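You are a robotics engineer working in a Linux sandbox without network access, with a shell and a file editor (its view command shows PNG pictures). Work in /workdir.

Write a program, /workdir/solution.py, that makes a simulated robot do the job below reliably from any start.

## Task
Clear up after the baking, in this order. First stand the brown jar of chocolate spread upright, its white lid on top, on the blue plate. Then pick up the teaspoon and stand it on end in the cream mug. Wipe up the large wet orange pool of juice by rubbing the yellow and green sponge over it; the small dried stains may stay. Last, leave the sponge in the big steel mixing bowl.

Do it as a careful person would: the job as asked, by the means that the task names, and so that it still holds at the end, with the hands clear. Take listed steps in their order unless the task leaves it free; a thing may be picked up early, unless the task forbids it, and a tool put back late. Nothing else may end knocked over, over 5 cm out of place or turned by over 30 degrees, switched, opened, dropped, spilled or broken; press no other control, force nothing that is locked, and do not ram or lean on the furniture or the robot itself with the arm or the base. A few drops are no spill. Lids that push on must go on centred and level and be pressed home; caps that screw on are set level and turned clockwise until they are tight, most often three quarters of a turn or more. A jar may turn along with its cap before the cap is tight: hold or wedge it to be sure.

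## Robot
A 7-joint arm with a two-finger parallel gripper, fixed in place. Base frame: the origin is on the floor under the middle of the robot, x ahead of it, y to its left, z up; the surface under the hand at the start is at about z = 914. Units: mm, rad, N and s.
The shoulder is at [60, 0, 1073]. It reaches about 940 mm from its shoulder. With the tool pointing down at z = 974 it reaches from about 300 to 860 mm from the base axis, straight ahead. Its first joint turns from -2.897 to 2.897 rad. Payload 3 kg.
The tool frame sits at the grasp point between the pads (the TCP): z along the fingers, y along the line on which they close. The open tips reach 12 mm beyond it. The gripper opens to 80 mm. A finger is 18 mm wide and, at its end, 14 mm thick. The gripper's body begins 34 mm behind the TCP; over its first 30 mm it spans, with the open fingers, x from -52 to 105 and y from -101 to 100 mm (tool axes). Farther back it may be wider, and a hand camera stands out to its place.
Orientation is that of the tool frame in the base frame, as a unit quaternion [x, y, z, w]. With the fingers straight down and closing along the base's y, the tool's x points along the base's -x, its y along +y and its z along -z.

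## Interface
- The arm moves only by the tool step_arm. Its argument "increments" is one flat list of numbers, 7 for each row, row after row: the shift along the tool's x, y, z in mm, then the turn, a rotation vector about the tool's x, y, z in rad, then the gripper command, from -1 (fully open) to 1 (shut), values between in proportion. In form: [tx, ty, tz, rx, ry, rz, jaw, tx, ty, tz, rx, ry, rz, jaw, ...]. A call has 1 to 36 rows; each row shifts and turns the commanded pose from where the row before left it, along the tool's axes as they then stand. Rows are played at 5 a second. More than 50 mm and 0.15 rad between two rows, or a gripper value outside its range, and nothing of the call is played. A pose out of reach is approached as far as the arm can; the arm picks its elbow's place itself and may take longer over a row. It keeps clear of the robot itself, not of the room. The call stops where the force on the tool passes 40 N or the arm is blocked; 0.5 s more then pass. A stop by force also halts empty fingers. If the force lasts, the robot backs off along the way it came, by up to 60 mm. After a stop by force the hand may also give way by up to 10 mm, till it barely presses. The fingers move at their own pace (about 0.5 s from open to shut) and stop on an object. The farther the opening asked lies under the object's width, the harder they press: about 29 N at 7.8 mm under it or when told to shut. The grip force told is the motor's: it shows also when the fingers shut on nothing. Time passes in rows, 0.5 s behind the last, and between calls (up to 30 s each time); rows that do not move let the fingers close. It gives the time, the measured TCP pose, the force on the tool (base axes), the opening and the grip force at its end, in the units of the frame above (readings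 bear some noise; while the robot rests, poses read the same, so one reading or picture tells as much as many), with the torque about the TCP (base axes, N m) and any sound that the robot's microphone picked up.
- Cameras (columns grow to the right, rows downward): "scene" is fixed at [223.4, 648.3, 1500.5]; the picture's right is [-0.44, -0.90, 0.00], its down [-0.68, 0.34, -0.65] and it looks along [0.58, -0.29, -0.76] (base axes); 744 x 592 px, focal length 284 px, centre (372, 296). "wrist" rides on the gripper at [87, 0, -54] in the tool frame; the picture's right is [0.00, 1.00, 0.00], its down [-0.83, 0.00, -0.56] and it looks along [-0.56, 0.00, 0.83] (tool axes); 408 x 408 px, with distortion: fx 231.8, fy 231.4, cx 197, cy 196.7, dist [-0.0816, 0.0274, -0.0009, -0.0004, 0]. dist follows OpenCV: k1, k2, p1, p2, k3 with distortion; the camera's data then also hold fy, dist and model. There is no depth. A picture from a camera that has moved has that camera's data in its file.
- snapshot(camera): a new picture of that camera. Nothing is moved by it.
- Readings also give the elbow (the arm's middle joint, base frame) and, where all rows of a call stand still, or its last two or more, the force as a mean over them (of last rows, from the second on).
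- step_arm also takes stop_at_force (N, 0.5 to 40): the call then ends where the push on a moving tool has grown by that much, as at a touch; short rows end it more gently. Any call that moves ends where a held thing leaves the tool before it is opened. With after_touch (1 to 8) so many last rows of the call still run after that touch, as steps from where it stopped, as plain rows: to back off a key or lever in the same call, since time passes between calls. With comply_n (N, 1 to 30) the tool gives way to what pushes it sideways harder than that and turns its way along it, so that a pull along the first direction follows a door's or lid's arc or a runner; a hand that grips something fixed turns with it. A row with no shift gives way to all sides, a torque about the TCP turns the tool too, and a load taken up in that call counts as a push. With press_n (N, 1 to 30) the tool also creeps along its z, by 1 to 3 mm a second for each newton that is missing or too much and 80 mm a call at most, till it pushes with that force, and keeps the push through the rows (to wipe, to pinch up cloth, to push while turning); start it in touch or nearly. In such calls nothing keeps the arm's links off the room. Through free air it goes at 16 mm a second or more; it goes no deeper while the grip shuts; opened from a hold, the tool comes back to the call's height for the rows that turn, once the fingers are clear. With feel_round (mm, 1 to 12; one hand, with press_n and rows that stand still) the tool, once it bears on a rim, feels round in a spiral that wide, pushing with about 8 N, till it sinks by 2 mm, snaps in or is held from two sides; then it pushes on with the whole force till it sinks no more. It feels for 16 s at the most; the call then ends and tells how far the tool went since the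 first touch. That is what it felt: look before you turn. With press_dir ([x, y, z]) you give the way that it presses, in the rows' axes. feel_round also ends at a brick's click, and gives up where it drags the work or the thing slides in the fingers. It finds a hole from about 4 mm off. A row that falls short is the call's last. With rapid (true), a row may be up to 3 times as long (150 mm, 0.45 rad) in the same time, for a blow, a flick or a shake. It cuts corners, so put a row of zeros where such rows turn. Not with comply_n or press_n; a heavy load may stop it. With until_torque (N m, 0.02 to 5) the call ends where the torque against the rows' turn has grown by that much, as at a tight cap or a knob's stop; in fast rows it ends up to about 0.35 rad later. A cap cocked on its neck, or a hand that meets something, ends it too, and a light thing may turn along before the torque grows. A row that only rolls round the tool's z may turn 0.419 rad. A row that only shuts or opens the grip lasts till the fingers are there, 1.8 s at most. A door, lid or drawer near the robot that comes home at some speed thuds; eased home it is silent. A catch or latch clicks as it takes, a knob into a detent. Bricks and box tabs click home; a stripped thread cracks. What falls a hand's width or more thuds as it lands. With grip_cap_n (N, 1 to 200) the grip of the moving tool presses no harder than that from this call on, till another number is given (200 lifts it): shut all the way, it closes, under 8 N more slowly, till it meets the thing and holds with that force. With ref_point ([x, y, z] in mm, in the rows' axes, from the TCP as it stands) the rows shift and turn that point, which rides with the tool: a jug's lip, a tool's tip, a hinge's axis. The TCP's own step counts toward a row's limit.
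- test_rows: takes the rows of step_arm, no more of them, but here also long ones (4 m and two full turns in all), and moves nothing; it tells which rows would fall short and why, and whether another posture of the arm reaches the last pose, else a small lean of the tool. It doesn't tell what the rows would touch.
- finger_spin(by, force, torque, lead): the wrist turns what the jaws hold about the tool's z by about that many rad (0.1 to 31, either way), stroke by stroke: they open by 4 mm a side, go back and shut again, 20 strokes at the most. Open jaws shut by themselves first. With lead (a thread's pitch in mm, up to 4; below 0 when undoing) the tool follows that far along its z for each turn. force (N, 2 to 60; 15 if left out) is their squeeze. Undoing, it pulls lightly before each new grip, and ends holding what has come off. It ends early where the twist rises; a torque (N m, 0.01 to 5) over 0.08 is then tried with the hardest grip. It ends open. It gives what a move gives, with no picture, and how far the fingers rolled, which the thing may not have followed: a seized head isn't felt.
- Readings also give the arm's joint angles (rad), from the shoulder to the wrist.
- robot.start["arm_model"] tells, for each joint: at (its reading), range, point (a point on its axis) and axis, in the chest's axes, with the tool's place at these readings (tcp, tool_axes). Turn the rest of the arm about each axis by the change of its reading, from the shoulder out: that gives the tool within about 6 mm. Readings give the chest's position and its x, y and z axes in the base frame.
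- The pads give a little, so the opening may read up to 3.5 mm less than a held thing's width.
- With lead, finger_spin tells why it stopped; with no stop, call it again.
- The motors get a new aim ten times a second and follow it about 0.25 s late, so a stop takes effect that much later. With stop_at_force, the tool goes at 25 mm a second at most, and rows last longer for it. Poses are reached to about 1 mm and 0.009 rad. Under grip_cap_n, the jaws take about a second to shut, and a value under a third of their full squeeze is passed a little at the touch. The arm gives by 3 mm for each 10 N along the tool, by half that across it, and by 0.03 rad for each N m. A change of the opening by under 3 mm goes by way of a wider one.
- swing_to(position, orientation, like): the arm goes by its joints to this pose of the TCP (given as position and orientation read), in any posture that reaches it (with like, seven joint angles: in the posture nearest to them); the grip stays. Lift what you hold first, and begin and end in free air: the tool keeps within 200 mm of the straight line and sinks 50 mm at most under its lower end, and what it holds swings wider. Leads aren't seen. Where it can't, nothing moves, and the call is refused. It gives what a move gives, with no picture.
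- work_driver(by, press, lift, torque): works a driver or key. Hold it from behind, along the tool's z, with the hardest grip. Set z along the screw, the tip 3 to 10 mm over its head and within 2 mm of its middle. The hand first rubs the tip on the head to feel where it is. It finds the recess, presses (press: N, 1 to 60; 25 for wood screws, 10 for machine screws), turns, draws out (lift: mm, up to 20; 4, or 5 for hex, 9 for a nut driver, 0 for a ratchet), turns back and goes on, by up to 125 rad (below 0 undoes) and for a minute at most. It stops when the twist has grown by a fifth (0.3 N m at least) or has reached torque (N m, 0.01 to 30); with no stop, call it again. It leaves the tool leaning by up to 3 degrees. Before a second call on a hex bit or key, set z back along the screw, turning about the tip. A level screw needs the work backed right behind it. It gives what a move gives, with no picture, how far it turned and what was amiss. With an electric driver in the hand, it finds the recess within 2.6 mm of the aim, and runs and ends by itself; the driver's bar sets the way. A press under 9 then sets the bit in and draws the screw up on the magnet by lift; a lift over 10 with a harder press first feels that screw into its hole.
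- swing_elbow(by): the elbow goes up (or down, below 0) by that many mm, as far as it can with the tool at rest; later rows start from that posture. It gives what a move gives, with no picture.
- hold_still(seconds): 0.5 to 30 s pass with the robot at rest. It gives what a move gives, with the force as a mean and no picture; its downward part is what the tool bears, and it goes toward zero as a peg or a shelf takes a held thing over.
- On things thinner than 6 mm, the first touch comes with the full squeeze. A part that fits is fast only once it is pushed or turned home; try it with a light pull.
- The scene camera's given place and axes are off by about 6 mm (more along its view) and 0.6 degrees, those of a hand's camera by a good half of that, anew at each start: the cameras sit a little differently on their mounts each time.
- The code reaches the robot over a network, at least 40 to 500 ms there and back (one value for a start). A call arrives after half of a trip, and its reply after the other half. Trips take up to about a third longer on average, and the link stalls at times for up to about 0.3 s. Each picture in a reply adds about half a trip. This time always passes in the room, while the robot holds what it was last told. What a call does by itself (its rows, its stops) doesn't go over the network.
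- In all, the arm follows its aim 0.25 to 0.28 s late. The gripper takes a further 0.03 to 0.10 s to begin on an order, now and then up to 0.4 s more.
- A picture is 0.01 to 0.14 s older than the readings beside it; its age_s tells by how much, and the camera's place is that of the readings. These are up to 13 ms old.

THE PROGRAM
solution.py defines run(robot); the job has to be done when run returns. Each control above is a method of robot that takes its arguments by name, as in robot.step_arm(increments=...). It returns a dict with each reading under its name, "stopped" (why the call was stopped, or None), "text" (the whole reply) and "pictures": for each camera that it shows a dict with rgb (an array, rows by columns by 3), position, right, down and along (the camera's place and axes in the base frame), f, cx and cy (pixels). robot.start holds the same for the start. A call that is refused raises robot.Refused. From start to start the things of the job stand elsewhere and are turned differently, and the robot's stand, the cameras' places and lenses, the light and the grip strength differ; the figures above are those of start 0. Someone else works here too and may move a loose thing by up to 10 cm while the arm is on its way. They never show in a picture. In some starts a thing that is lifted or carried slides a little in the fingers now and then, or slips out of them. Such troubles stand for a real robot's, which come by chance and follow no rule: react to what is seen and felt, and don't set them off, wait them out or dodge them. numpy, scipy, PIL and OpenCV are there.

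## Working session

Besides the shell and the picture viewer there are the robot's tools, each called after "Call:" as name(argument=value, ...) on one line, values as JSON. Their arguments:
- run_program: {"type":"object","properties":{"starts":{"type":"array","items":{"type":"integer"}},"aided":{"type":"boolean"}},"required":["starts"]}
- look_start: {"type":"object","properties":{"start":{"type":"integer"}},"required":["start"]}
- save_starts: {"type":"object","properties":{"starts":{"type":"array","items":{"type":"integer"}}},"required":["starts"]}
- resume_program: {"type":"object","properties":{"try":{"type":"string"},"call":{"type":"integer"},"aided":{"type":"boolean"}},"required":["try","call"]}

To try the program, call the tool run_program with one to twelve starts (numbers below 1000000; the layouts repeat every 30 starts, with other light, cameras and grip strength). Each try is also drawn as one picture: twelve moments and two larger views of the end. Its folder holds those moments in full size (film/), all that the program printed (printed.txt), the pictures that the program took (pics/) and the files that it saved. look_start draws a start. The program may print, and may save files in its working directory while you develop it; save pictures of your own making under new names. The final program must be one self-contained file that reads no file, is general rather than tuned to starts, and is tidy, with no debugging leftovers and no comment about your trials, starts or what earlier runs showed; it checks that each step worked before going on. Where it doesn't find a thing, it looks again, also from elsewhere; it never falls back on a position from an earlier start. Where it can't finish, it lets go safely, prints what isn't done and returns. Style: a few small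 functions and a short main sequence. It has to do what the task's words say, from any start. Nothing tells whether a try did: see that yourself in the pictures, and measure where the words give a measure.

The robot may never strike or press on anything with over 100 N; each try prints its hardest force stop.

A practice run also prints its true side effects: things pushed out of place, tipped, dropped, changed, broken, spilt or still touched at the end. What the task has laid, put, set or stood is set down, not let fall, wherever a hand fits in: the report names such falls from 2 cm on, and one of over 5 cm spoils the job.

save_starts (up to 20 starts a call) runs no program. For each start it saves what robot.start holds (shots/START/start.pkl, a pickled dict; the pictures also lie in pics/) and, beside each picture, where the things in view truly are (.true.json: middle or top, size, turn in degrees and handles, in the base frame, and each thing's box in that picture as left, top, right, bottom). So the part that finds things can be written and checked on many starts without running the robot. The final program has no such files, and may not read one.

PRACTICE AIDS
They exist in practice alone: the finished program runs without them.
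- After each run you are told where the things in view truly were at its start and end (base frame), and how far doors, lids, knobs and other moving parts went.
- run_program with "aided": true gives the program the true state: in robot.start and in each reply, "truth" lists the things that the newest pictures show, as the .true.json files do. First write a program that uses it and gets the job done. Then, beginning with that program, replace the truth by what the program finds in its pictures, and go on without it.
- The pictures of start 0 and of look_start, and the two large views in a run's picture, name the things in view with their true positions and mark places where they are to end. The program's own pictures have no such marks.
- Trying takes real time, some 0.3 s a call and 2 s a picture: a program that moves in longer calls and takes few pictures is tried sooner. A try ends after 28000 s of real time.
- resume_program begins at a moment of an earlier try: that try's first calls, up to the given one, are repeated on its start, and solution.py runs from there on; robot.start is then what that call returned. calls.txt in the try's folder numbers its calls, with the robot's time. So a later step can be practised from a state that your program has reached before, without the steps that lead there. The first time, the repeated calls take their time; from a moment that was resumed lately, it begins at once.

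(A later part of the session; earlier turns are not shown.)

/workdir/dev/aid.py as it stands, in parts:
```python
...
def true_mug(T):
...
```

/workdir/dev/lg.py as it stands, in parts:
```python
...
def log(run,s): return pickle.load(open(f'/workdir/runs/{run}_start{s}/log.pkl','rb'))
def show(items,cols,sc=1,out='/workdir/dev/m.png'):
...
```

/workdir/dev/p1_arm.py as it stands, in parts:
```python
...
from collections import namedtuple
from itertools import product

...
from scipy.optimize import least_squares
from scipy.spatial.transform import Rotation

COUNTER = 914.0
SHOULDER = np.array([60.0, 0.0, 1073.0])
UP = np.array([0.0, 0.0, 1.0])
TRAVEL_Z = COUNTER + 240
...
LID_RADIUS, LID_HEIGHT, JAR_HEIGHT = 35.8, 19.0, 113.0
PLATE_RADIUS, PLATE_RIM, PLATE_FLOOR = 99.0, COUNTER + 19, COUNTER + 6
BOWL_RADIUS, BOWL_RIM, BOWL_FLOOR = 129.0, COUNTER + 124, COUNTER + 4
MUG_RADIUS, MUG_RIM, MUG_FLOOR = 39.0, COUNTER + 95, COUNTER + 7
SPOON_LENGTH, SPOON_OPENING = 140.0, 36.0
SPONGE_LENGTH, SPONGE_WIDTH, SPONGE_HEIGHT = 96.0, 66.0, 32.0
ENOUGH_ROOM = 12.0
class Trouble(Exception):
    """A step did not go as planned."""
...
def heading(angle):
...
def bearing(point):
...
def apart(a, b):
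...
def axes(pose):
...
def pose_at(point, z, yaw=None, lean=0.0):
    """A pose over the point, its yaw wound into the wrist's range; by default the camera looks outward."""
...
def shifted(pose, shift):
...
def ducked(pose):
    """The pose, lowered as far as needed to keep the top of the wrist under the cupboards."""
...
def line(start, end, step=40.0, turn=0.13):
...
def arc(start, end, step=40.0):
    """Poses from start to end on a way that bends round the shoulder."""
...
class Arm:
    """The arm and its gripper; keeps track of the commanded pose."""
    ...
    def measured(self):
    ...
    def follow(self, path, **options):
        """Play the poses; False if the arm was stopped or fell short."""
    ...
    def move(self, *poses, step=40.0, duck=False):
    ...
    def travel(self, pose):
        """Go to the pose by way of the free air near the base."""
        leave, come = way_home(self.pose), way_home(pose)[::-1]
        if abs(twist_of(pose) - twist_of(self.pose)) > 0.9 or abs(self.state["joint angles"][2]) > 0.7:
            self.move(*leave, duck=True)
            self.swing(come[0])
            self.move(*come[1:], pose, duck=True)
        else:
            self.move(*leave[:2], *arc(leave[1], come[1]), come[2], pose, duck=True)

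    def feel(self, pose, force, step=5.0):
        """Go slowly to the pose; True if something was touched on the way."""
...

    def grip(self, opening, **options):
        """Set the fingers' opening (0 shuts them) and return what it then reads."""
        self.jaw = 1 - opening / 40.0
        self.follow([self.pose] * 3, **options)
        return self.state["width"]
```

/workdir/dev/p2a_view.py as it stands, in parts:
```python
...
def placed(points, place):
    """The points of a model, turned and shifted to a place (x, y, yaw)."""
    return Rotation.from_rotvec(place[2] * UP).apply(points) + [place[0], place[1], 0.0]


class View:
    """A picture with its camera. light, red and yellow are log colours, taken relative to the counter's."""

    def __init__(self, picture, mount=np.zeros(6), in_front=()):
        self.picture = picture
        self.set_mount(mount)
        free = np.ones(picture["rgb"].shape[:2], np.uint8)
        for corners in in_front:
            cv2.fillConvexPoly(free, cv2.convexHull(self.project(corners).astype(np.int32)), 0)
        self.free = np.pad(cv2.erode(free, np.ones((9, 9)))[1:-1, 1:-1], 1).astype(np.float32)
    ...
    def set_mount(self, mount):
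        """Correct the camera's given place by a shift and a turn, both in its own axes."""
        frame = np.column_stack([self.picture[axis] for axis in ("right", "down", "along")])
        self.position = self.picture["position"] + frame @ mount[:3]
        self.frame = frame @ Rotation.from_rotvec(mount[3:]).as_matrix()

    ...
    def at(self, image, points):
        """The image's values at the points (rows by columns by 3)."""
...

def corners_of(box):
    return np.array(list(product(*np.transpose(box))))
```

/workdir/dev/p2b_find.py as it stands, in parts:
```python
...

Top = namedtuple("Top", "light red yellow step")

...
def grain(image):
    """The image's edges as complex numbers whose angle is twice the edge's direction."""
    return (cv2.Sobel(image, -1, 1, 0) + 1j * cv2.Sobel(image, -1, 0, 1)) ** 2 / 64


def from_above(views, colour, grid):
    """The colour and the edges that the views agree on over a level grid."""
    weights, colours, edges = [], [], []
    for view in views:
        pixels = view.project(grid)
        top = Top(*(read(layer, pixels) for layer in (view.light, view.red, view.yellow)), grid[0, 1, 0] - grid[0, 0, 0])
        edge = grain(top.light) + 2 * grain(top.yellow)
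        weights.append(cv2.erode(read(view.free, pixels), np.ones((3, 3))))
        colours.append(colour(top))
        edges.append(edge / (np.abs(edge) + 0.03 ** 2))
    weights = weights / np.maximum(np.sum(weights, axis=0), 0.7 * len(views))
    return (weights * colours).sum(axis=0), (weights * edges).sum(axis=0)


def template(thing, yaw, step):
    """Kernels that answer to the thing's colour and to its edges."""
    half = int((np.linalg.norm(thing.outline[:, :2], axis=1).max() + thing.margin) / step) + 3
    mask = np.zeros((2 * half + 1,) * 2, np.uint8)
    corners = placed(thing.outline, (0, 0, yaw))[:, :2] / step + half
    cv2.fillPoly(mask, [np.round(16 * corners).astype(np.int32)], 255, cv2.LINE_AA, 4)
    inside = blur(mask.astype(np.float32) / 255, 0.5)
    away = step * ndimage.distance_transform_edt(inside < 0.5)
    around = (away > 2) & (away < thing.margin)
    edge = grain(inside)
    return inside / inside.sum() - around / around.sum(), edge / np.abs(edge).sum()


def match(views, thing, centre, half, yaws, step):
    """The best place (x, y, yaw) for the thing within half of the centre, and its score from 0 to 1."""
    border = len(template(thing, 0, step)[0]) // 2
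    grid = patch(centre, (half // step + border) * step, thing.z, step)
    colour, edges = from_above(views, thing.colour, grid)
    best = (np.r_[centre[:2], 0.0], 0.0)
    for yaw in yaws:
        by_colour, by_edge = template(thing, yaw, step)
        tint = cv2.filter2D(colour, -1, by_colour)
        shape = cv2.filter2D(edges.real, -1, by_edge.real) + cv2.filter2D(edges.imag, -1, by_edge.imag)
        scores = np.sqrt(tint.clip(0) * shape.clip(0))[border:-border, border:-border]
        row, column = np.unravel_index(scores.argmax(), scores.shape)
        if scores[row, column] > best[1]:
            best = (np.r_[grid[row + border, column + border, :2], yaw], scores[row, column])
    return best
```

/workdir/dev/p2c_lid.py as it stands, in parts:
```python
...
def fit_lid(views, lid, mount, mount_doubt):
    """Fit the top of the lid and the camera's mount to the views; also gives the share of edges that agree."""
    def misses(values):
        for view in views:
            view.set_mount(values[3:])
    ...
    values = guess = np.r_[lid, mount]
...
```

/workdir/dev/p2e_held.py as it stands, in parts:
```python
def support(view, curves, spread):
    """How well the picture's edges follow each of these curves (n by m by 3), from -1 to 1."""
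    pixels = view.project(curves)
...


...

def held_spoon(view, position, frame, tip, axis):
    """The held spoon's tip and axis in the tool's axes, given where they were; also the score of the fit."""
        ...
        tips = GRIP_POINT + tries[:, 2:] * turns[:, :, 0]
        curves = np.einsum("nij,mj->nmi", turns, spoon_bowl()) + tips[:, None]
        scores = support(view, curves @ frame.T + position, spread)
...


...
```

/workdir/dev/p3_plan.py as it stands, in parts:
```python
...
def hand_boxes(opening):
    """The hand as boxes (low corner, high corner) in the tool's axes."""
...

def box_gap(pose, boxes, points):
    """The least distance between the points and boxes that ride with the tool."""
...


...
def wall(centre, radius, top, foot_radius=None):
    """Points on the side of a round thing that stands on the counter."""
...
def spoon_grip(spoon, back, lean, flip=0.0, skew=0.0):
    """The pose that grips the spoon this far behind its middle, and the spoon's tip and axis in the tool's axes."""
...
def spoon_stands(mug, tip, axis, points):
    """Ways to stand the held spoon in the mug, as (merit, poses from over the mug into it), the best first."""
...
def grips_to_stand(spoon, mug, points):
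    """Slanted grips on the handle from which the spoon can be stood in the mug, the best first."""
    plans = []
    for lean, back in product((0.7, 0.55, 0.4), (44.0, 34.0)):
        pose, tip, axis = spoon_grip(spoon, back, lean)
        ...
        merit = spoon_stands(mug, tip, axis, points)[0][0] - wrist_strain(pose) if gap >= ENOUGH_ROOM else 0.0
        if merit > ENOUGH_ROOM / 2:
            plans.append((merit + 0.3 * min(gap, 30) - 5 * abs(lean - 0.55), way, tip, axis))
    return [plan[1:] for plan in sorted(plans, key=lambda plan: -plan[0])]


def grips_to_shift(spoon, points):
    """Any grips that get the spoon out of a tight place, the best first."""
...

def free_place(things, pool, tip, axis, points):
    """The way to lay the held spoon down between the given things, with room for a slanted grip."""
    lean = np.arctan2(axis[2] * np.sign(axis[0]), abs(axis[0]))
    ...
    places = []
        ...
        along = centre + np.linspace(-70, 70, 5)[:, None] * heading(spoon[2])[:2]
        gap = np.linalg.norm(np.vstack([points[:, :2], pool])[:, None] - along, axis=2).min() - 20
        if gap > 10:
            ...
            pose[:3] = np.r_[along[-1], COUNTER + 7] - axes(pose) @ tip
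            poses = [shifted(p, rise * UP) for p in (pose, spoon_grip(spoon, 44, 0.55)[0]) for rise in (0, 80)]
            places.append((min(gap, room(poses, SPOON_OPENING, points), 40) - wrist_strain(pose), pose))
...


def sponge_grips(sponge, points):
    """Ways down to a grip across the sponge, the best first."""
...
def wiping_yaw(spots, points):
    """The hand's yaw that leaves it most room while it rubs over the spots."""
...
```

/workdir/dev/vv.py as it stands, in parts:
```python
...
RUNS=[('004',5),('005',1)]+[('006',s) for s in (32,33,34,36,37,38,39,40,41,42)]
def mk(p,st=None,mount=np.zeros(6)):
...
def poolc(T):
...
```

View /workdir/dev/m.png

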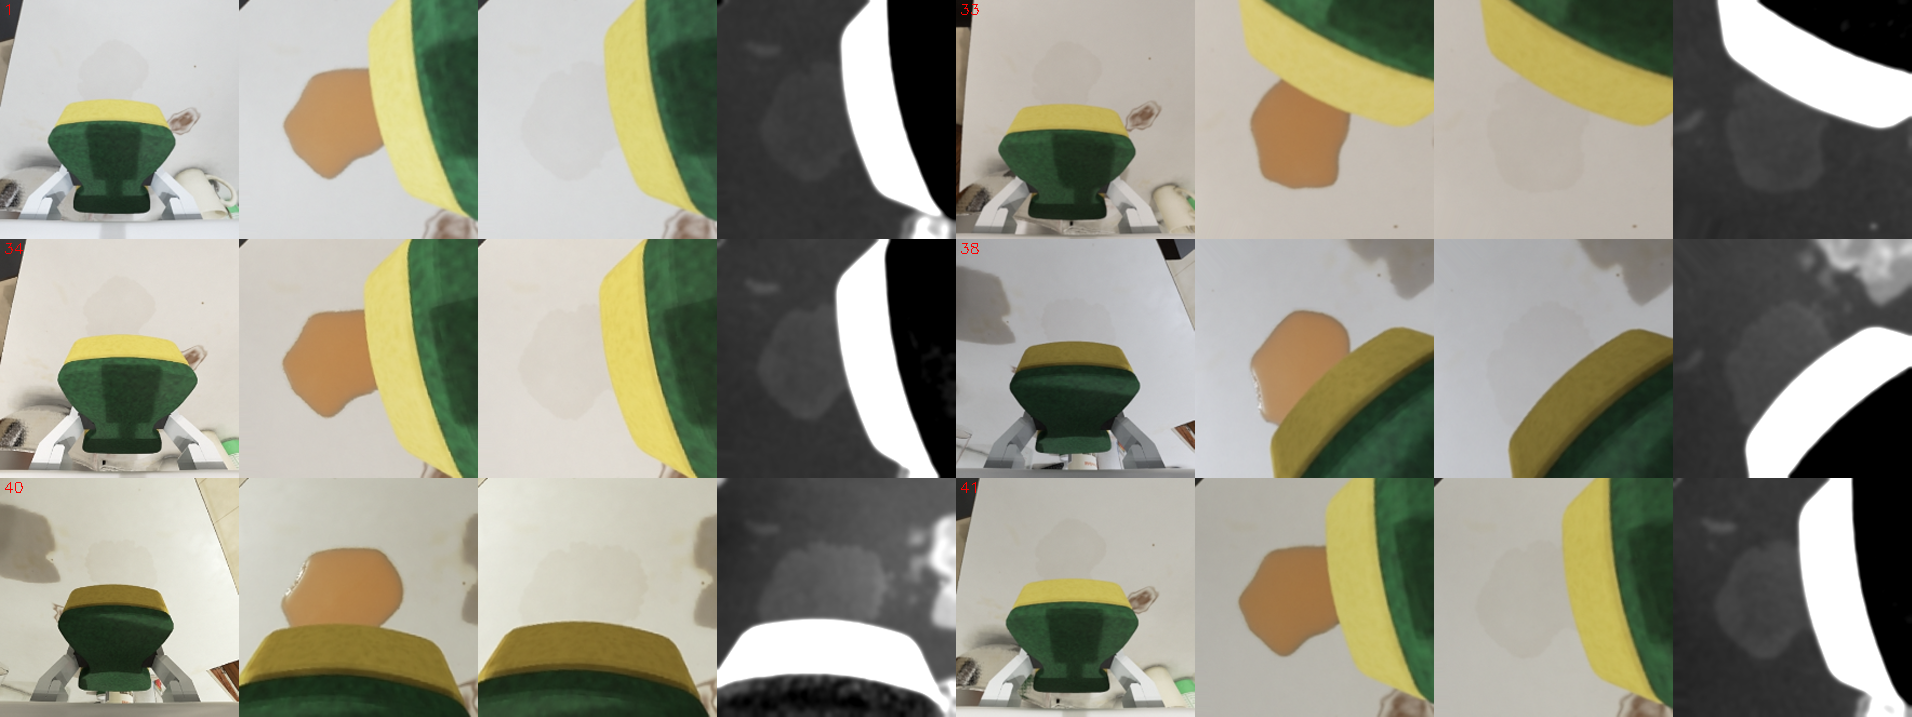

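```bash
cd /workdir/dev && cat > p2_see.py <<'E'


# ---------------------------------------------------------------- seeing

Top = namedtuple("Top", "light red yellow step")


class View:
    """A picture with its camera. light, red and yellow are log colours, taken relative to the counter's."""

    def __init__(self, picture, mount=np.zeros(6), in_front=()):
        self.picture = picture
        self.set_mount(mount)
        free = np.ones(picture["rgb"].shape[:2], np.uint8)
        for corners in in_front:
            cv2.fillConvexPoly(free, cv2.convexHull(self.project(corners).astype(np.int32)), 0)
        self.free = np.pad(cv2.erode(free, np.ones((9, 9)))[1:-1, 1:-1], 1)
        r, g, b = np.log(blur(picture["rgb"].astype(np.float32), 0.6) + 8).transpose(2, 0, 1)
        colours = np.stack([(r + g + b) / 3, r - g, g - b])
        grey = colours[:, (self.free > 0) & (np.abs(colours[1:]).max(axis=0) < 0.22)]
        white = np.median(grey[:, grey[0] >= np.median(grey[0])], axis=1)
        self.light, self.red, self.yellow = colours - white[:, None, None]

    def set_mount(self, mount):
        """Correct the camera's given place by a shift and a turn, both in its own axes."""
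        frame = np.column_stack([self.picture[axis] for axis in ("right", "down", "along")])
        self.position = self.picture["position"] + frame @ mount[:3]
        self.frame = frame @ Rotation.from_rotvec(mount[3:]).as_matrix()

    def project(self, points):
        lens, local = self.picture, (points - self.position) @ self.frame
        k1, k2, p1, p2, _ = lens.get("dist", np.zeros(5))
        x, y = (np.clip(local[..., axis] / np.maximum(local[..., 2], 1e-3), -3, 3) for axis in (0, 1))
        r2 = np.minimum(x * x + y * y, 2.0)
        swell = 1 + k1 * r2 + k2 * r2 * r2
        column = x * swell + 2 * p1 * x * y + p2 * (r2 + 2 * x * x)
        row = y * swell + 2 * p2 * x * y + p1 * (r2 + 2 * y * y)
        return np.stack([lens["cx"] + lens["f"] * column, lens["cy"] + lens.get("fy", lens["f"]) * row], axis=-1)


def read(image, pixels):
    return cv2.remap(image.astype(np.float32), pixels.astype(np.float32), None, cv2.INTER_LINEAR,
                     borderMode=cv2.BORDER_REPLICATE)


def blur(image, sigma):
    return cv2.GaussianBlur(image, (0, 0), sigma)


def ramp(values, low, high):
    return np.clip((values - low) / (high - low), 0, 1)


def grain(image):
    """The image's edges as complex numbers whose angle is twice the edge's direction."""
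    return (cv2.Sobel(image, -1, 1, 0) + 1j * cv2.Sobel(image, -1, 0, 1)) ** 2 / 64


def blue(top):
    return ramp(-top.yellow, 0.15, 0.3) * ramp(-top.red, 0.03, 0.12)


def green(top):
    return ramp(-top.red, 0.2, 0.35) * ramp(top.yellow, 0.1, 0.2) * ramp(-top.light, 0.3, 0.5)


def orange(top):
    return ramp(top.red + top.yellow + 0.45 * np.minimum(top.light, 0), 0.05, 0.15) * ramp(top.red, 0.02, 0.07)


def cream(top):
    tint = blur(top.yellow - top.red + 0.05 * np.clip(top.light, -0.6, 0), 1.0)
    return ramp(tint, 0.015, 0.05) * ramp(top.red, -0.05, -0.02) * ramp(-top.yellow, -0.4, -0.3)


def bright(top):
    return ramp(top.light, -0.45, -0.05)


def steel(top):
    return ramp(-top.light, 0.0, 0.3) * ramp(-np.hypot(top.red, top.yellow), -0.4, -0.25)


def shiny(top):
    level = np.clip(160 + 100 * top.light, 0, 255).astype(np.uint8)
    contrast = cv2.absdiff(level, cv2.medianBlur(level, 2 * int(30 / top.step) + 1)).astype(np.float32)
    return ramp(contrast, 5, 25) * ramp(top.red, -0.15, -0.08) * ramp(-top.yellow, -0.4, -0.25)


def ring(radius):
    return np.array([radius * heading(a) for a in np.arange(48) * np.pi / 24])


def mirrored(half):
    return np.r_[half, np.array(half)[::-1] * [1, -1, 1]]


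def placed(points, place):
    """The points of a model, turned and shifted to a place (x, y, yaw)."""
    return Rotation.from_rotvec(place[2] * UP).apply(points) + [place[0], place[1], 0.0]


SPOON_BOWL = np.array([[47 + 23.5 * np.cos(a), 14.5 * np.sin(a), 3 - 2.5 * np.cos(a)]
                       for a in np.linspace(2.9, -2.9, 36)])
SPOON_HANDLE = np.array([[-70, 2, -5], [-67, 4.2, -5], [-40, 3.9, -2], [-10, 3.1, 3], [21, 2.3, 6]])

# A thing is found by its outline at height z, its colour and a margin of other colours round it.
# It looks the same again after a turn by its period, and it counts as seen from its least score on.
Thing = namedtuple("Thing", "name outline z colour margin period least")
JAR = Thing("jar", ring(LID_RADIUS), BOWL_FLOOR + JAR_HEIGHT, bright, 40, 0, 0.55)
BOWL = Thing("bowl", ring(BOWL_RADIUS), BOWL_RIM, steel, 20, 0, 0.35)
PLATE = Thing("plate", ring(PLATE_RADIUS), PLATE_RIM, blue, 20, 0, 0.4)
MUG = Thing("mug", ring(MUG_RADIUS - 3), MUG_RIM, cream, 20, 0, 0.35)
SPOON = Thing("spoon", mirrored([*SPOON_HANDLE, *SPOON_BOWL[:18]]), COUNTER + 8, shiny, 14, 2 * np.pi, 0.47)
SPONGE = Thing("sponge", mirrored([[45, 30, 0], [-45, 30, 0]]), COUNTER + SPONGE_HEIGHT, green, 12, np.pi, 0.55)
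POOL = Thing("pool", ring(45), COUNTER, orange, 45, 0, 0.3)


def patch(centre, half, z, step):
    ticks = np.arange(-half, half + step / 2, step)
    x, y = np.meshgrid(centre[0] + ticks, centre[1] + ticks)
    return np.stack([x, y, np.full_like(x, z)], axis=-1)


def from_above(views, colour, grid):
    """The colour and the edges that the views agree on over a level grid."""
    weights, colours, edges = [], [], []
    for view in views:
        pixels, step = view.project(grid), grid[0, 1, 0] - grid[0, 0, 0]
        top = Top(read(view.light, pixels), read(view.red, pixels), read(view.yellow, pixels), step)
        edge = grain(top.light) + 2 * grain(top.yellow)
        weights.append(cv2.erode(read(view.free, pixels), np.ones((3, 3))))
        colours.append(colour(top))
        edges.append(edge / (np.abs(edge) + 0.03 ** 2))
    weights = weights / np.maximum(np.sum(weights, axis=0), 0.7 * len(views))
    return (weights * colours).sum(axis=0), (weights * edges).sum(axis=0)


def template(thing, yaw, step):
    """Kernels that answer to the thing's colour and to its edges."""
    half = int((np.linalg.norm(thing.outline, axis=1).max() + thing.margin) / step) + 3
    mask = np.zeros((2 * half + 1,) * 2, np.uint8)
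    corners = placed(thing.outline, (0, 0, yaw))[:, :2] / step + half
    cv2.fillPoly(mask, [np.round(16 * corners).astype(np.int32)], 255, cv2.LINE_AA, 4)
    inside = blur(mask.astype(np.float32) / 255, 0.5)
    away = step * ndimage.distance_transform_edt(inside < 0.5)
    around = (away > 2) & (away < thing.margin)
    edge = grain(inside)
    return inside / inside.sum() - around / around.sum(), edge / np.abs(edge).sum()


def match(views, thing, centre, half, yaws, step, avoid=()):
    """The best place (x, y, yaw) for the thing within half of the centre, and its score from 0 to 1."""
    border = len(template(thing, 0, step)[0]) // 2
    grid = patch(centre, (half // step + border) * step, thing.z, step)
    colour, edges = from_above(views, thing.colour, grid)
    allowed = np.pad(np.ones(np.array(colour.shape) - 2 * border, bool), border)
    allowed &= np.abs(np.hypot(*(grid - SHOULDER).T[:2]).T - 600) < 360
    for spot in avoid:
        allowed &= np.hypot(grid[..., 0] - spot[0], grid[..., 1] - spot[1]) > 60
    best = (np.r_[centre[:2], 0.0], 0.0)
    for yaw in yaws:
        by_colour, by_edge = template(thing, yaw, step)
        tint = cv2.filter2D(colour, -1, by_colour)
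        shape = cv2.filter2D(edges.real, -1, by_edge.real) + cv2.filter2D(edges.imag, -1, by_edge.imag)
        scores = np.sqrt(tint.clip(0) * shape.clip(0)) * allowed
        if scores.max() > best[1]:
            best = (np.r_[grid.reshape(-1, 3)[scores.argmax(), :2], yaw], scores.max())
    return best


def locate(views, thing, centre, half, avoid=()):
    """Match the thing roughly, then finely."""
    step = 2.5 if thing.period else 4.0
    place, score = match(views, thing, centre, half, np.arange(0, thing.period + 0.01, 0.1), step, avoid)
    yaws = place[2] + np.linspace(-0.09, 0.09, 7) if thing.period else [0.0]
    place, fine_score = match(views, thing, place, 8, yaws, 1.5)
    return place, max(score, fine_score)


def lid_edges(view, lid, reach):
    """Points on the lid's outline, their normals in the picture and the edge pixels within reach of them."""
    circle = ring(LID_RADIUS)
    points = circle - LID_HEIGHT * UP * (circle @ (view.position - lid) > LID_RADIUS ** 2)[:, None]
    pixels = view.project(lid + points)
    ahead = view.project(lid + points + np.cross(UP, circle) / 50) - pixels
    normals = ahead[:, ::-1] * [-1, 1] / np.linalg.norm(ahead, axis=1, keepdims=True)
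    lines = pixels[:, None] + np.arange(-reach, reach + 0.1, 0.25)[:, None] * normals[:, None]
    whiteness = np.exp(view.light) + 2 * np.clip(view.yellow, -0.2, 0.08)
    drop = -ndimage.gaussian_filter1d(read(whiteness, lines), 4, order=1, mode="nearest")
    found = (drop.max(axis=1) > 0.006) & (read(view.free, lines).min(axis=1) > 0.99)
    return points[found], normals[found], lines[np.arange(len(lines)), drop.argmax(axis=1)][found]


def fit_lid(views, lid, mount, mount_doubt):
    """Fit the top of the lid and the camera's mount to the views; also gives the share of edges that agree."""
    def misses(values):
        for view in views:
            view.set_mount(values[3:])
        return np.concatenate([np.sum((view.project(values[:3] + points) - pixels) * normals, axis=1)
                               for view, (points, normals, pixels) in zip(views, edges)])
    values = guess = np.r_[lid, mount]
    doubt = np.r_[50, 50, 2, mount_doubt * np.array([3, 3, 5, 0.004, 0.004, 0.004])]
    for reach in (14, 7, 3):
        edges = [lid_edges(view, values[:3], reach) for view in views]
        values = least_squares(lambda v: np.r_[misses(v), (v - guess) / doubt], values, x_scale=doubt,
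                               loss="soft_l1", f_scale=reach / 6).x
    return values[:3], values[3:], np.sum(np.abs(misses(values)) < 1.5) / (48 * len(views))


def support(view, curves, spread):
    """How well the picture's edges follow each of these curves (n by m by 3), from -1 to 1."""
    pixels = view.project(curves)
    ahead = np.gradient(pixels, axis=1) @ [1, 1j]
    edges = grain(view.light) + 2 * grain(view.yellow) + 2 * grain(view.red)
    edges /= np.abs(edges) + 0.012 ** 2
    found = read(blur(edges.real, spread), pixels) + 1j * read(blur(edges.imag, spread), pixels)
    return -np.mean((found * np.conj(ahead) / (ahead + 1e-9)).real * read(view.free, pixels), axis=1)


def fit_held_spoon(view, position, frame, tip, axis):
    """The held spoon's tip and axis in the tool's axes, given what they were; also the score of the fit."""
    grip = np.array([-2.0, 0.0, 10.0])
    best = before = np.array([np.arctan2(axis[2], axis[0]), 0.0, (tip - grip) @ axis])
    for spans, counts, spread in (((0.8, 0.06, 28), (65, 7, 29), 1.5), ((0.06, 0.02, 4), (13, 9, 13), 0.6)):
        tries = best + np.array(list(product(*map(np.linspace, -np.array(spans), spans, counts))))
        turns = Rotation.from_euler("YZX", tries * [-1, 1, 0] + [0, 0, np.pi]).as_matrix()
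        tips = grip + tries[:, 2:] * turns[:, :, 0]
        bowls = np.einsum("nij,mj->nmi", turns, SPOON_BOWL - [SPOON_LENGTH / 2, 0, 0]) + tips[:, None]
        scores = support(view, bowls @ frame.T + position, spread)
        pick = np.argmax(scores - np.abs(tries - before) @ [0.1, 0.0, 0.003])
        best = tries[pick]
    return tips[pick], turns[pick, :, 0], scores[pick]


def handle_score(view, mug):
    """How well the picture shows a thin handle that leans on the mug's rim and sticks out over it."""
    sides = []
    for angle, foot in product(np.arange(0, 2 * np.pi, 0.05), (-22, -8, 8)):
        start = np.r_[mug[:2], MUG_FLOOR] + foot * heading(angle)
        along = np.r_[mug[:2], MUG_RIM] + 32 * heading(angle) - start
        middle = start + np.linspace(95, 135, 16)[:, None] * along / np.linalg.norm(along)
        across = np.cross(along, view.position - start)
        sides += [middle + side * across / np.linalg.norm(across) for side in (-3.2, 3.2)]
    return support(view, np.array(sides), 0.6).reshape(-1, 2).min(axis=1).max()


def wet_spots(view, centre):
    """Points of the orange patch round the centre."""
    grid = patch(centre, 130, COUNTER, 2.0)
    labels = ndimage.label(from_above([view], orange, grid)[0] > 0.5)[0]
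    middle = labels[50:81, 50:81]
    return grid[ndimage.binary_fill_holes(labels == np.bincount(middle[middle > 0], minlength=2)[1:].argmax() + 1)]


def standing_points(views, centre):
    """Points on whatever stands on the counter: where the views agree at one height better than at any other."""
    grids = np.array([patch(centre, 440, z, 4.0) for z in np.arange(COUNTER, COUNTER + 300, 8)])
    pixels = [view.project(grids) for view in views]
    details = [view.light - blur(view.light, 3) for view in views]
    scores = np.zeros(grids.shape[:3])
    for level in range(len(grids)):
        seen = np.array([read(view.free, spots[level]) for view, spots in zip(views, pixels)])
        values = seen * [read(detail, spots[level]) for detail, spots in zip(details, pixels)]
        own = (values ** 2).sum(axis=0)
        shared = (values.sum(axis=0) ** 2 - own) / np.maximum(seen.sum(axis=0) - 1, 2.5)
        scores[level] = blur(shared, 1.8) / (blur(own, 1.8) + 4 * 0.012 ** 2)
    likely = scores > 0.55
    wins = np.zeros(grids.shape[:3])
    for spots in pixels:
        cells, best = tuple(np.clip(spots[likely] / 3, 0, 199).astype(int).T), np.zeros((200, 200))
        np.maximum.at(best, cells, scores[likely])
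        wins[likely] += scores[likely] > best[cells] - 0.05
    solid = wins >= len(views) - 1
    solid &= ndimage.uniform_filter(solid.astype(float), 3) > 0.2
    tops = np.where(solid, grids[..., 2], 0).max(axis=0)
    under = (grids[..., 2] <= tops) & (tops > COUNTER + 20)
    under &= ~ndimage.binary_erosion(under, iterations=2)
    return grids[:, ::2, ::2][under[:, ::2, ::2]]
E
python3 - <<'E'
s=open('p3_plan.py').read()
s='\n\n'+s
s=s.replace('''product((0.7, 0.55, 0.4), (44.0, 34.0))''','''product((0.7, 0.55, 0.4), (34.0, 42.0))''').replace("- 5 * abs(lean - 0.55), way","- 5 * abs(lean - 0.55) - 0.15 * back, way")
s=s.replace("if merit > ENOUGH_ROOM / 2:","if merit > 2:")
s=s.replace("spoon_grip(spoon, 44, 0.55)","spoon_grip(spoon, 34, 0.55)")
s=s.replace("def free_place(things, pool, tip, axis, points):\n    \"\"\"The way to lay","def free_place(things, flat, tip, axis, points):\n    \"\"\"The pose that lays").replace("np.vstack([points[:, :2], pool])[:, None]","flat[:, None]")
s=s.replace("return [plan[1:] for plan in sorted(plans, key=lambda plan: -plan[0])]\n\n\ndef wiping","return [plan[1] for plan in sorted(plans, key=lambda plan: -plan[0])]\n\n\ndef wiping")
s=s.replace('''def box_gap(''','''def corners_of(box):
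    return np.array(list(product(*box.T)))


def box_gap(''')
s+='''

def overlook(point, aside=0.0):
    """A pose from which the hand's camera looks down on the point."""
    reach, outward = apart(point, SHOULDER), bearing(point)
    spot = SHOULDER + np.clip(reach, 350, 660) * heading(outward) + aside * heading(outward + np.pi / 2)
    return ducked(pose_at(spot, COUNTER + 300, None, -0.4 * ramp(reach, 500, 700)))


def wiping_lanes(spots, crosswise):
    """The turning points of a zigzag over the spots."""
    centre = spots.mean(axis=0)
    angle = np.radians(cv2.minAreaRect(spots[:, :2].astype(np.float32))[2]) + crosswise * np.pi / 2
    along, across = heading(angle), heading(angle + np.pi / 2)
    ends, sides = (spots - centre) @ along, (spots - centre) @ across
    lanes = np.linspace(0.75 * sides.min(), 0.75 * sides.max(), int(np.ptp(sides) / 40) + 2)
    return np.array([centre + lane * across + 0.9 * end * along
                     for k, lane in enumerate(lanes) for end in (ends.min(), ends.max())[::(-1) ** k]])
'''
open('p3_plan.py','w').write(s)
E
cat > p4_job.py <<'E'


# ---------------------------------------------------------------- the job

class Kitchen:
    """The arm, its cameras and what they have shown so far."""

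    def __init__(self, robot):
        self.robot, self.arm = robot, Arm(robot)
        self.mount = np.zeros(6)
        self.places, self.clutter, self.pool = {}, None, None
        self.way_back = None

    def look(self):
        position, frame = self.arm.measured()
        fingers = [corners_of(box) @ frame.T + position for box in hand_boxes(self.arm.state["width"])[:5]]
        return View(self.robot.snapshot(camera="wrist")["pictures"]["wrist"], self.mount, fingers)

    def see(self, thing, views, near, half=140):
        """The thing's place if the views show it near the point, else None."""
        place, score = locate(views, thing, near, half)
        if score < thing.least:
            return None
        self.places[thing.name] = place
        return place

    def guesses(self, thing):
        """Where the thing may be: where it was, where the scene camera shows it, where a look all round does."""
        if thing.name in self.places:
            yield self.places[thing.name]
        tried = []
        for view_pose in [None, None] + [overlook(SHOULDER + 420 * heading(a)) for a in (0, 0.7, 1.4, -0.7, -1.4)]:
            if view_pose is None:
                view = View(self.robot.snapshot(camera="scene")["pictures"]["scene"])
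            else:
                self.arm.travel(view_pose)
                view = self.look()
            place, score = locate([view], thing, SHOULDER + [300, 0, 0], 800, tried)
            if score > 0.75 * thing.least:
                tried.append(place)
                yield place

    def find(self, thing, aside=0.0):
        """Look down on the thing; gives its place and that view."""
        for guess in self.guesses(thing):
            for _ in range(2):
                self.arm.travel(overlook(guess, aside))
                view = self.look()
                place = self.see(thing, [view], guess)
                if place is None:
                    break
                if apart(place, guess) < 60:
                    return place, view
                guess = place
        raise Trouble(f"the {thing.name} is nowhere to be seen")

    def survey(self):
        """Look at the work place from five sides, for the things and for the clutter between them."""
        outward = bearing(0.75 * self.find(SPONGE)[0] + 0.25 * self.places.get("bowl", self.places["sponge"]))
        views, centre = [], SHOULDER + 640 * heading(outward)
        for reach, rise, turn in ((380, 325, -0.22), (520, 315, -0.18), (450, 355, 0), (520, 315, 0.18), (380, 325, 0.22)):
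            self.arm.travel(pose_at(SHOULDER + reach * heading(outward + turn), COUNTER + rise, None, -0.1))
            views.append(self.look())
        for thing in (SPOON, MUG, POOL):
            self.see(thing, views, centre, 400)
        for thing in (MUG, POOL, BOWL):
            if thing.name not in self.places:
                self.find(thing)
        self.clutter = standing_points(views, centre)
        for name, radius in (("sponge", 75), ("mug", MUG_RADIUS + 14), ("bowl", BOWL_RADIUS + 15)):
            known = np.linalg.norm(self.clutter[:, :2] - self.places[name][:2], axis=1) < radius
            self.clutter = self.clutter[~known | (name == "sponge") & (self.clutter[:, 2] > SPONGE.z + 10)]

    def obstacles(self, with_sponge=True):
        points = [self.clutter, wall(self.places["mug"], MUG_RADIUS, MUG_RIM),
                  wall(self.places["bowl"], BOWL_RADIUS + 1, BOWL_RIM, 55)]
        if with_sponge:
            points += [wall(end, 35, SPONGE.z) for end in placed([[-17, 0, 0], [17, 0, 0]], self.places["sponge"])]
        return np.vstack(points)

    def reach_for(self, thing, way, opening):
        """Come down the way to just over the thing, looking twice whether it still lies there."""
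        arm, place = self.arm, self.places[thing.name]
        arm.grip(opening)
        arm.travel(way[0])
        seen, score = locate([self.look()], thing, place, 60)
        if score < 0.8 * thing.least or apart(seen, place) > 15 or abs(np.sin(seen[2] - place[2])) > 0.15:
            raise Trouble(f"the {thing.name} is not where it was")
        way = [shifted(pose, (seen - place) * [1, 1, 0]) for pose in way]
        self.way_back = way[::-1]
        if any(arm.feel(pose, 6) for pose in way[1:-1]):
            raise Trouble(f"the hand met something over the {thing.name}")
        if match([self.look()], thing, seen, 8, seen[2] + np.array([-0.05, 0, 0.05]), 1.5)[1] < 0.5 * thing.least:
            raise Trouble(f"the {thing.name} is no longer under the hand")
        return way[-1]

    def back_out(self):
        """Leave a low place by the way that led there."""
        self.arm.move(*[pose for pose in self.way_back if pose[2] > self.arm.pose[2] + 5] or [self.arm.pose], step=25)

    def let_go(self):
        """Put what the hand holds back where it was taken, and get the hand clear."""
        arm = self.arm
        if arm.holds():
            if apart(arm.pose, self.way_back[0]) > 10 or arm.pose[2] > self.way_back[-1][2]:
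                arm.travel(self.way_back[-1])
            any(arm.feel(pose, 4) for pose in self.way_back[::-1] if pose[2] < arm.pose[2])
        arm.grip(min(80, max(SPOON_OPENING, 2 * arm.state["width"])) if arm.holds() else max(30, arm.state["width"]))
        if self.way_back and apart(arm.pose, self.way_back[0]) < 60:
            self.back_out()


def grip_jar(kitchen):
    """Take the jar by its lid. The looks from three sides also show how the hand's camera sits."""
    arm, views = kitchen.arm, []
    arm.grip(80)
    place, view = kitchen.find(JAR)
    kitchen.see(BOWL, [view], place)
    for rise, twist in ((170, 0.0), (120, 1.5), (80, -1.5)):
        arm.move(pose_at(place, JAR.z + rise, bearing(place) + np.pi + twist))
        views.append(kitchen.look())
    lid, mount, agreed = fit_lid(views, np.r_[place[:2], JAR.z], kitchen.mount, 1.0)
    if agreed > 0.6:
        kitchen.mount = mount
        arm.move(pose_at(lid, lid[2] + 80), pose_at(lid, lid[2] + 34))
        lid, _, agreed = fit_lid([kitchen.look()], lid, mount, 0.01)
    if agreed <= 0.6:
        raise Trouble("the jar's lid did not show clearly")
    kitchen.way_back = [pose_at(lid, lid[2] + rise) for rise in (-13, 30, 125)]
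    arm.move(pose_at(lid, lid[2] + 22))
    if arm.feel(kitchen.way_back[0], 8):
        raise Trouble("a finger met the jar's lid")
    if not 66 < arm.grip(0) < 78:
        raise Trouble("the fingers did not get the jar's lid")
    kitchen.back_out()


def stand_jar_on_plate(kitchen):
    arm = kitchen.arm
    plate = kitchen.find(PLATE)[0]
    grip_jar(kitchen)
    height, standing = arm.pose[2], PLATE_FLOOR + JAR_HEIGHT - 13
    for _ in range(4):
        arm.move(*arc(arm.pose, pose_at(plate, height), 30), pose_at(plate, standing + 60), step=30)
        seen = kitchen.see(PLATE, [kitchen.look()], plate)
        if seen is not None and apart(seen, plate) < 20:
            arm.move(pose_at(seen, standing + 25), step=20)
            seen = kitchen.see(PLATE, [kitchen.look()], plate)
            if seen is not None and apart(seen, arm.pose) < 12:
                break
        arm.move(pose_at(arm.pose, height))
        plate = kitchen.find(PLATE)[0] if seen is None else seen
    else:
        raise Trouble("the plate does not stay in its place")
    if not arm.feel(pose_at(arm.pose, standing - 10), 4, 3) or not arm.holds():
        raise Trouble("the jar did not touch down on the plate")
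    arm.grip(80)
    arm.move(shifted(arm.pose, 130 * UP))
    views = [kitchen.look()]
    jar, plate = (kitchen.see(thing, views, arm.pose) for thing in (JAR, PLATE))
    if jar is None or plate is None or apart(jar, plate) > 25:
        raise Trouble("the jar is not seen in the middle of the plate")


def held_spoon(kitchen, view, tip, axis):
    tip, axis, score = fit_held_spoon(view, *kitchen.arm.measured(), tip, axis)
    if score < 0.42:
        raise Trouble("the spoon does not lie well in the fingers")
    return tip, axis


def grip_spoon(kitchen):
    """Pick the spoon up; gives its tip and axis in the tool's axes, and whether this grip can stand it in the mug."""
    arm = kitchen.arm
    spoon, view = kitchen.find(SPOON)
    for thing in (MUG, SPONGE):
        kitchen.see(thing, [view], kitchen.places[thing.name])
    points = kitchen.obstacles()
    direct = grips_to_stand(spoon, kitchen.places["mug"], points)
    plans = direct or grips_to_shift(spoon, points)
    if not plans:
        raise Trouble("there is no room to grip the spoon")
    way, tip, axis = plans[0]
    pose = kitchen.reach_for(SPOON, way, SPOON_OPENING)
    if arm.feel(shifted(pose, 4 * UP), 3) or not arm.feel(shifted(pose, -5 * UP), 3, 1.5):
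        raise Trouble("the fingertips did not touch down beside the spoon")
    if not 4.5 < arm.grip(0) < 11:
        arm.grip(SPOON_OPENING)
        raise Trouble("the fingers did not get the spoon's handle")
    kitchen.back_out()
    return tip, axis, bool(direct)


def shift_spoon(kitchen, tip, axis):
    """Lay the spoon down where there is room for a better grip."""
    arm, places, points = kitchen.arm, kitchen.places, kitchen.obstacles()
    flat = np.unique(np.vstack([points, wall(places["pool"], 65, COUNTER + 1)])[:, :2].round(), axis=0)
    pose = free_place([places[name] for name in ("spoon", "mug", "sponge", "pool")], flat, tip, axis, points)
    arm.travel(shifted(pose, 30 * UP))
    arm.feel(shifted(pose, 6 * UP), 3) or arm.feel(shifted(pose, -4 * UP), 3, 1.5)
    position, frame = arm.measured()
    places["spoon"] = position + frame @ (tip - axis * SPOON_LENGTH / 2)
    arm.grip(SPOON_OPENING)
    arm.move(shifted(arm.pose, 80 * UP))


def lower_spoon(kitchen, tip, axis):
    """Lower the spoon's tip to the floor of the mug; False if the mug or the spoon was not where expected."""
    arm = kitchen.arm
    mug, view = kitchen.find(MUG, 100)
    tip, axis = held_spoon(kitchen, view, tip, axis)
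    merit, (over, pose) = spoon_stands(mug, tip, axis, kitchen.obstacles())[0]
    if merit < -8:
        raise Trouble("there is no room to stand the spoon in the mug")
    arm.move(shifted(over, 30 * UP - 30 * heading(bearing(mug))), over, duck=True)
    if not arm.feel((over + pose) / 2, 2.5):
        view = kitchen.look()
        seen = match([view], MUG, mug, 12, [0.0], 1.5)[1] > 0.8 * MUG.least
        if seen and arm.feel(shifted(pose, -20 * UP), 2.5, 3) and arm.holds() and arm.pose[2] < pose[2] + 18:
            return True
    arm.move(over, step=20)
    return False


def stand_spoon_in_mug(kitchen):
    arm = kitchen.arm
    if kitchen.clutter is None:
        kitchen.survey()
    tip, axis, direct = grip_spoon(kitchen)
    if not direct:
        shift_spoon(kitchen, tip, axis)
        tip, axis, direct = grip_spoon(kitchen)
    if not direct or not any(lower_spoon(kitchen, tip, axis) for _ in range(3)):
        raise Trouble("the spoon did not go into the mug")
    arm.grip(30)
    arm.move(shifted(arm.pose, -70 * axes(arm.pose)[:, 2]), step=15)
    view = kitchen.look()
    arm.move(shifted(arm.pose, 60 * UP), duck=True)
    if handle_score(view, kitchen.places["mug"]) < 0.3:
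        raise Trouble("the spoon's handle is not seen over the mug")


def hold_sponge(kitchen):
    arm = kitchen.arm
    if not arm.holds():
        ways = sponge_grips(kitchen.find(SPONGE)[0], kitchen.obstacles(False))
        if not ways:
            raise Trouble("there is no room to grip the sponge")
        arm.feel(kitchen.reach_for(SPONGE, ways[0], 80), 5)
        arm.grip(36)
        kitchen.back_out()
    if not arm.holds():
        raise Trouble("the fingers did not get the sponge")


def rub(arm, lanes, points):
    start = pose_at(lanes[0], COUNTER + 50, wiping_yaw(lanes, points))
    arm.travel(start)
    if not arm.feel(shifted(start, -36 * UP), 4, 3):
        raise Trouble("the sponge did not touch the counter")
    corners = [np.r_[lane[:2], arm.pose[2:]] for lane in lanes]
    rubbed = arm.follow([pose for a, b in zip(corners, corners[1:]) for pose in line(a, b, 15)], press_n=6)
    arm.move(shifted(arm.pose, 60 * UP), step=20)
    if not rubbed or not arm.holds():
        raise Trouble("the rubbing was broken off")


def wipe_pool(kitchen):
    arm = kitchen.arm
    if kitchen.pool is None:
        place, view = kitchen.find(POOL)
        kitchen.pool = wet_spots(view, place)
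    hold_sponge(kitchen)
    for crosswise in (False, True):
        rub(arm, wiping_lanes(kitchen.pool, crosswise), kitchen.obstacles(False))
    centre = kitchen.pool.mean(axis=0)
    arm.travel(overlook(centre))
    grid = patch(centre, 100, COUNTER, 2.0)
    around = cKDTree(kitchen.pool).query(grid)[0] < 15
    if 4 * np.sum(around & (from_above([kitchen.look()], orange, grid)[0] > 0.5)) > 60:
        raise Trouble("some juice is left")


def leave_sponge_in_bowl(kitchen):
    arm = kitchen.arm
    hold_sponge(kitchen)
    bowl = kitchen.find(BOWL)[0]
    arm.move(pose_at(bowl, BOWL_RIM + 110), duck=True)
    if match([kitchen.look()], BOWL, bowl, 12, [0.0], 2.0)[1] < 0.8 * BOWL.least:
        raise Trouble("the bowl is not where it was")
    arm.move(pose_at(bowl, BOWL_RIM + 20))
    if not arm.feel(pose_at(bowl, BOWL_FLOOR + 12), 4, 4) or arm.pose[2] > BOWL_FLOOR + 45:
        arm.move(pose_at(bowl, BOWL_RIM + 60))
        raise Trouble("the sponge did not touch down on the bowl's floor")
    arm.grip(80)
    arm.move(pose_at(bowl, BOWL_RIM + 20), overlook(bowl), step=25)
    if kitchen.see(SPONGE._replace(z=BOWL_FLOOR + SPONGE_HEIGHT, least=0.35), [kitchen.look()], bowl, 60) is None:
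        raise Trouble("the sponge is not seen in the bowl")


def persist(kitchen, step, tries=6):
    """Try the step till it works; after each failed try the hand lets go and gets clear."""
    for _ in range(tries):
        try:
            step(kitchen)
            return True
        except (Trouble, kitchen.robot.Refused) as trouble:
            print(f"{step.__name__}: {trouble}")
        with suppress(Trouble, kitchen.robot.Refused):
            kitchen.let_go()
    return False


def run(robot):
    kitchen = Kitchen(robot)
    steps = [stand_jar_on_plate, stand_spoon_in_mug, wipe_pool, leave_sponge_in_bowl]
    while steps and persist(kitchen, steps[0]):
        steps.pop(0)
    print("Not done: " + ", ".join(step.__name__.replace("_", " ") for step in steps) if steps else "All done.")
E
python3 - <<'E'
s=open('p1_arm.py').read()
s=s.replace("from itertools import product","from contextlib import suppress\nfrom itertools import product").replace("from scipy.spatial.transform","from scipy.spatial import cKDTree\nfrom scipy.spatial.transform")
s=s.replace('''        self.follow([self.pose] * 3, **options)
        return self.state["width"]
''','''        if not self.follow([self.pose] * 3):
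            self.follow([self.pose] * 3)
        return self.state["width"]

    def holds(self):
        return self.state["grasp_force"] > 3 and self.state["width"] > 0.6
''').replace("def grip(self, opening, **options)","def grip(self, opening)")
s=s.replace('''        else:
            self.move(*leave[:2], *arc(leave[1], come[1]), come[2], pose, duck=True)''','''        elif min(self.pose[2], pose[2]) >= TRAVEL_Z:
            self.move(*arc(self.pose, pose), duck=True)
        else:
            self.move(*leave[:2], *arc(leave[1], come[1]), come[2], pose, duck=True)''')
open('p1_arm.py','w').write(s)
E
cat > harness.py <<'E'


# ---- development harness (not part of the final program)
import pickle,sys,traceback
np.set_printoptions(suppress=True,precision=2)
_job=run;_F=None
def note(*a): print('   #',*a,file=_F,flush=True)
def _who(n):
    fr=sys._getframe(n);who=[]
    while fr and len(who)<6 and fr.f_code.co_name not in('persist','run','<module>'):
        if fr.f_code.co_name not in('call','follow','<genexpr>','wrapped'): who.append(fr.f_code.co_name)
        fr=fr.f_back
    return who
class Spy:
    def __init__(s,robot): s.r=robot;s.start=robot.start;s.Refused=robot.Refused;s.n=0;s.T={};s.pics=[];s.state=robot.start;s.upd(robot.start)
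    def upd(s,r):
        for x in r.get('truth',[]):
            if x['name']=='side plate' and 'side plate' in s.T and apart(x['centre'],s.T['side plate']['centre'])>150: continue
            s.T[x['name']]=x
    def __getattr__(s,name):
        def call(**k):
            s.n+=1;who=_who(1)
            try: r=getattr(s.r,name)(**k)
            except Exception as e: print(s.n,name,'REFUSED',e,'@',*who,file=_F,flush=True);raise
            s.upd(r)
            if 'position' in r:
                s.state={a:b for a,b in r.items() if a not in('truth','pictures')}
                extra=[l[:110] for l in r['text'].split('\n') if l.split(':')[0] not in('time','position','orientation','ft_force','mean force','wrist_torque','width','grasp_force','joint angles','elbow','chest position','chest axes',"joints allow a turn about the tool's z of")]
                extra=['TOUCH' if 'as much as was asked' in l else l for l in extra]
                print(s.n,name[:5],r['time'],[round(x) for x in r['position']],'F',r['ft_force'],'w',r['width'],r['grasp_force'],'q',[round(x,1) for x in r['joint angles']],*extra,'@',*who,file=_F,flush=True)
            else:
                print(s.n,name,k.get('camera',''),r['text'][:90] if name=='test_rows' else '','@',*who,file=_F,flush=True)
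                for c,p in r['pictures'].items(): s.pics.append((f'{s.n} '+' '.join(who),p,dict(s.T),s.state))
            return r
        return call
def _wrap(name,show):
    f=globals()[name]
    def wrapped(*a,**k):
        r=f(*a,**k);t=show(a,r)
        if t: note(name,t)
        return r
    globals()[name]=wrapped
_wrap('locate',lambda a,r:f'{a[1].name} n={len(a[0])} {r[0]} score {r[1]:.2f}')
_wrap('match',lambda a,r:None if 'locate' in _who(3)[:1] else f'{a[1].name} off {r[0][:2]-a[2][:2]} score {r[1]:.2f}')
_wrap('fit_lid',lambda a,r:f'{r[0]} {r[1][:3]} agreed {r[2]:.2f}')
_wrap('fit_held_spoon',lambda a,r:f'tip {r[0]} was {a[3]} pitch {np.arctan2(r[1][2],r[1][0]):.2f} score {r[2]:.2f}')
_wrap('handle_score',lambda a,r:f'score {r:.2f}')
_wrap('grips_to_stand',lambda a,r:f'{len(r)} {r[0][0][-1] if r else ""}')
_wrap('grips_to_shift',lambda a,r:f'{len(r)} {r[0][0][-1] if r else ""}')
_wrap('sponge_grips',lambda a,r:f'{len(r)} {r[0][-1] if r else ""}')
_wrap('spoon_stands',lambda a,r:None if 'grips_to_stand' in _who(3)[:1] else f'merit {r[0][0]:.1f} {r[0][1][1]}')
_wrap('free_place',lambda a,r:f'{r}')
_wrap('wet_spots',lambda a,r:f'area {4*len(r)}')
_K=[]
_init=Kitchen.__init__
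def _kinit(s,r): _init(s,r);_K.append(s)
Kitchen.__init__=_kinit
_tinit=Trouble.__init__
def _ti(s,*a): _tinit(s,*a);note('TROUBLE',*a)
Trouble.__init__=_ti
def run(robot):
    global _F
    _F=open('spy.txt','w');robot=Spy(robot)
    try: _job(robot)
    except Exception: print(traceback.format_exc()[-700:])
    finally:
        k=_K[-1];print('t',robot.state['time'],'calls',robot.n)
        pickle.dump(dict(pics=[(t,{**p,'rgb':cv2.imencode('.png',p['rgb'])[1]},T,s) for t,p,T,s in robot.pics],mount=k.mount,places=k.places,clutter=k.clutter,pool=k.pool),open('log.pkl','wb'))
E
cat > build.sh <<'E'
#!/bin/sh
# build.sh [dev] : solution.py from the parts; with "dev" the logging harness is appended
cd /workdir/dev
cat p1_arm.py p2_see.py p3_plan.py p4_job.py > ../solution.py
[ "$1" = dev ] && cat harness.py >> ../solution.py
cd .. && python3 -c "import solution" && wc -l solution.py
E
chmod +x build.sh; mkdir -p old; mv p2a_view.py p2b_find.py p2c_lid.py p2d_more.py p2e_held.py old/
sed -i "s/for part in (.*):/for part in ('p1_arm','p2_see','p3_plan','p4_job','aid'):/" vv.py
cat > t12.py <<'E'
from vv import *
for r,s in RUNS:
    L=log(r,s);T=L[0][2];c=np.r_[T['lid']['centre'][:2],1031.]
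    V=[mk(p,st) for tag,p,_,st in L if tag=='cal'];pl,sc=locate(V[:1],JAR,c,140)
    lid,m,q=fit_lid(V,np.r_[pl[:2],1031],np.zeros(6),1)
    VV=views(r,s,'survey');V=[v[0] for v in VV];T=VV[-1][1];pc=poolc(T);t=time.time()
    pool=locate(V,POOL,pc,400);o=match(V,POOL,pc,400,[0],4,[pool[0]]);C=standing_points(V,SHOULDER+640*heading(bearing(T['teaspoon']['centre'])))
    j=[locate([v[0]],JAR,v[1]['lid']['centre'],140)[1] for v in views(r,s,'jaronplate')]
    h=[handle_score(v[0],true_mug(v[1])) for v in views(r,s,'mugafter','muginto')]+[handle_score(v,true_mug(T)) for v in V[1:3]]
    w=wet_spots(V[4],pool[0])
    print(s,'lid %.2f'%sc,lid-c,q.round(2),'pool %.2f/%.2f'%(pool[1],o[1]),4*len(w),len(C),'onplate',np.array(j),'handle',np.array(h),'%.1f'%(time.time()-t))
E
python3 t12.py; ./build.sh dev
```

```text
5 lid 0.93 [ 0.76 -0.86 -0.09] 1.0 pool 0.61/0.31 8 5299 onplate [0.64] handle [0.67 0.57 0.18 0.19] 0.8
1 lid 0.93 [ 0.48  0.05 -0.33] 1.0 pool 0.70/0.33 760 3617 onplate [0.68] handle [0.22 0.13 0.06 0.13] 0.7
32 lid 0.93 [-1.57  0.11  0.29] 1.0 pool 0.51/0.28 7184 12900 onplate [0.69] handle [0.36 0.27] 0.6
33 lid 0.95 [-0.84  0.31  0.51] 1.0 pool 0.71/0.36 7652 10737 onplate [0.74] handle [0.61 0.5  0.35 0.36] 0.7
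34 lid 0.94 [-0.55 -0.39  0.16] 1.0 pool 0.69/0.35 7844 10183 onplate [0.66] handle [0.73 0.76 0.32 0.27] 0.6
36 lid 0.94 [-0.   -0.78 -0.25] 0.99 pool 0.49/0.29 7728 10674 onplate [0.69] handle [0.64 0.6  0.52 0.17] 0.7
37 lid 0.90 [0.1  0.68 0.72] 1.0 pool 0.67/0.34 7364 11864 onplate [0.64] handle [0.11 0.18] 0.6
38 lid 0.93 [-0.87  0.21  0.27] 1.0 pool 0.54/0.30 7656 10650 onplate [0.7] handle [0.3  0.55 0.06 0.01] 0.6
39 lid 0.90 [-0.35 -1.25  0.6 ] 1.0 pool 0.68/0.36 7652 9170 onplate [0.65] handle [0.48 0.23] 0.6
40 lid 0.91 [ 0.05 -0.5   0.02] 1.0 pool 0.74/0.39 8140 9479 onplate [0.62] handle [0.31 0.46 0.14 0.33] 0.6
41 lid 0.95 [ 0.06 -0.76  0.32] 1.0 pool 0.72/0.37 7864 9506 onplate [0.67] handle [0.61 0.63 0.24 0.41] 0.7
42 lid 0.90 [ 0.73 -0.77 -0.1 ] 1.0 pool 0.65/0.32 7780 8224 onplate [0.62] handle [0.19 0.2 ] 0.6
1038 solution.py
```

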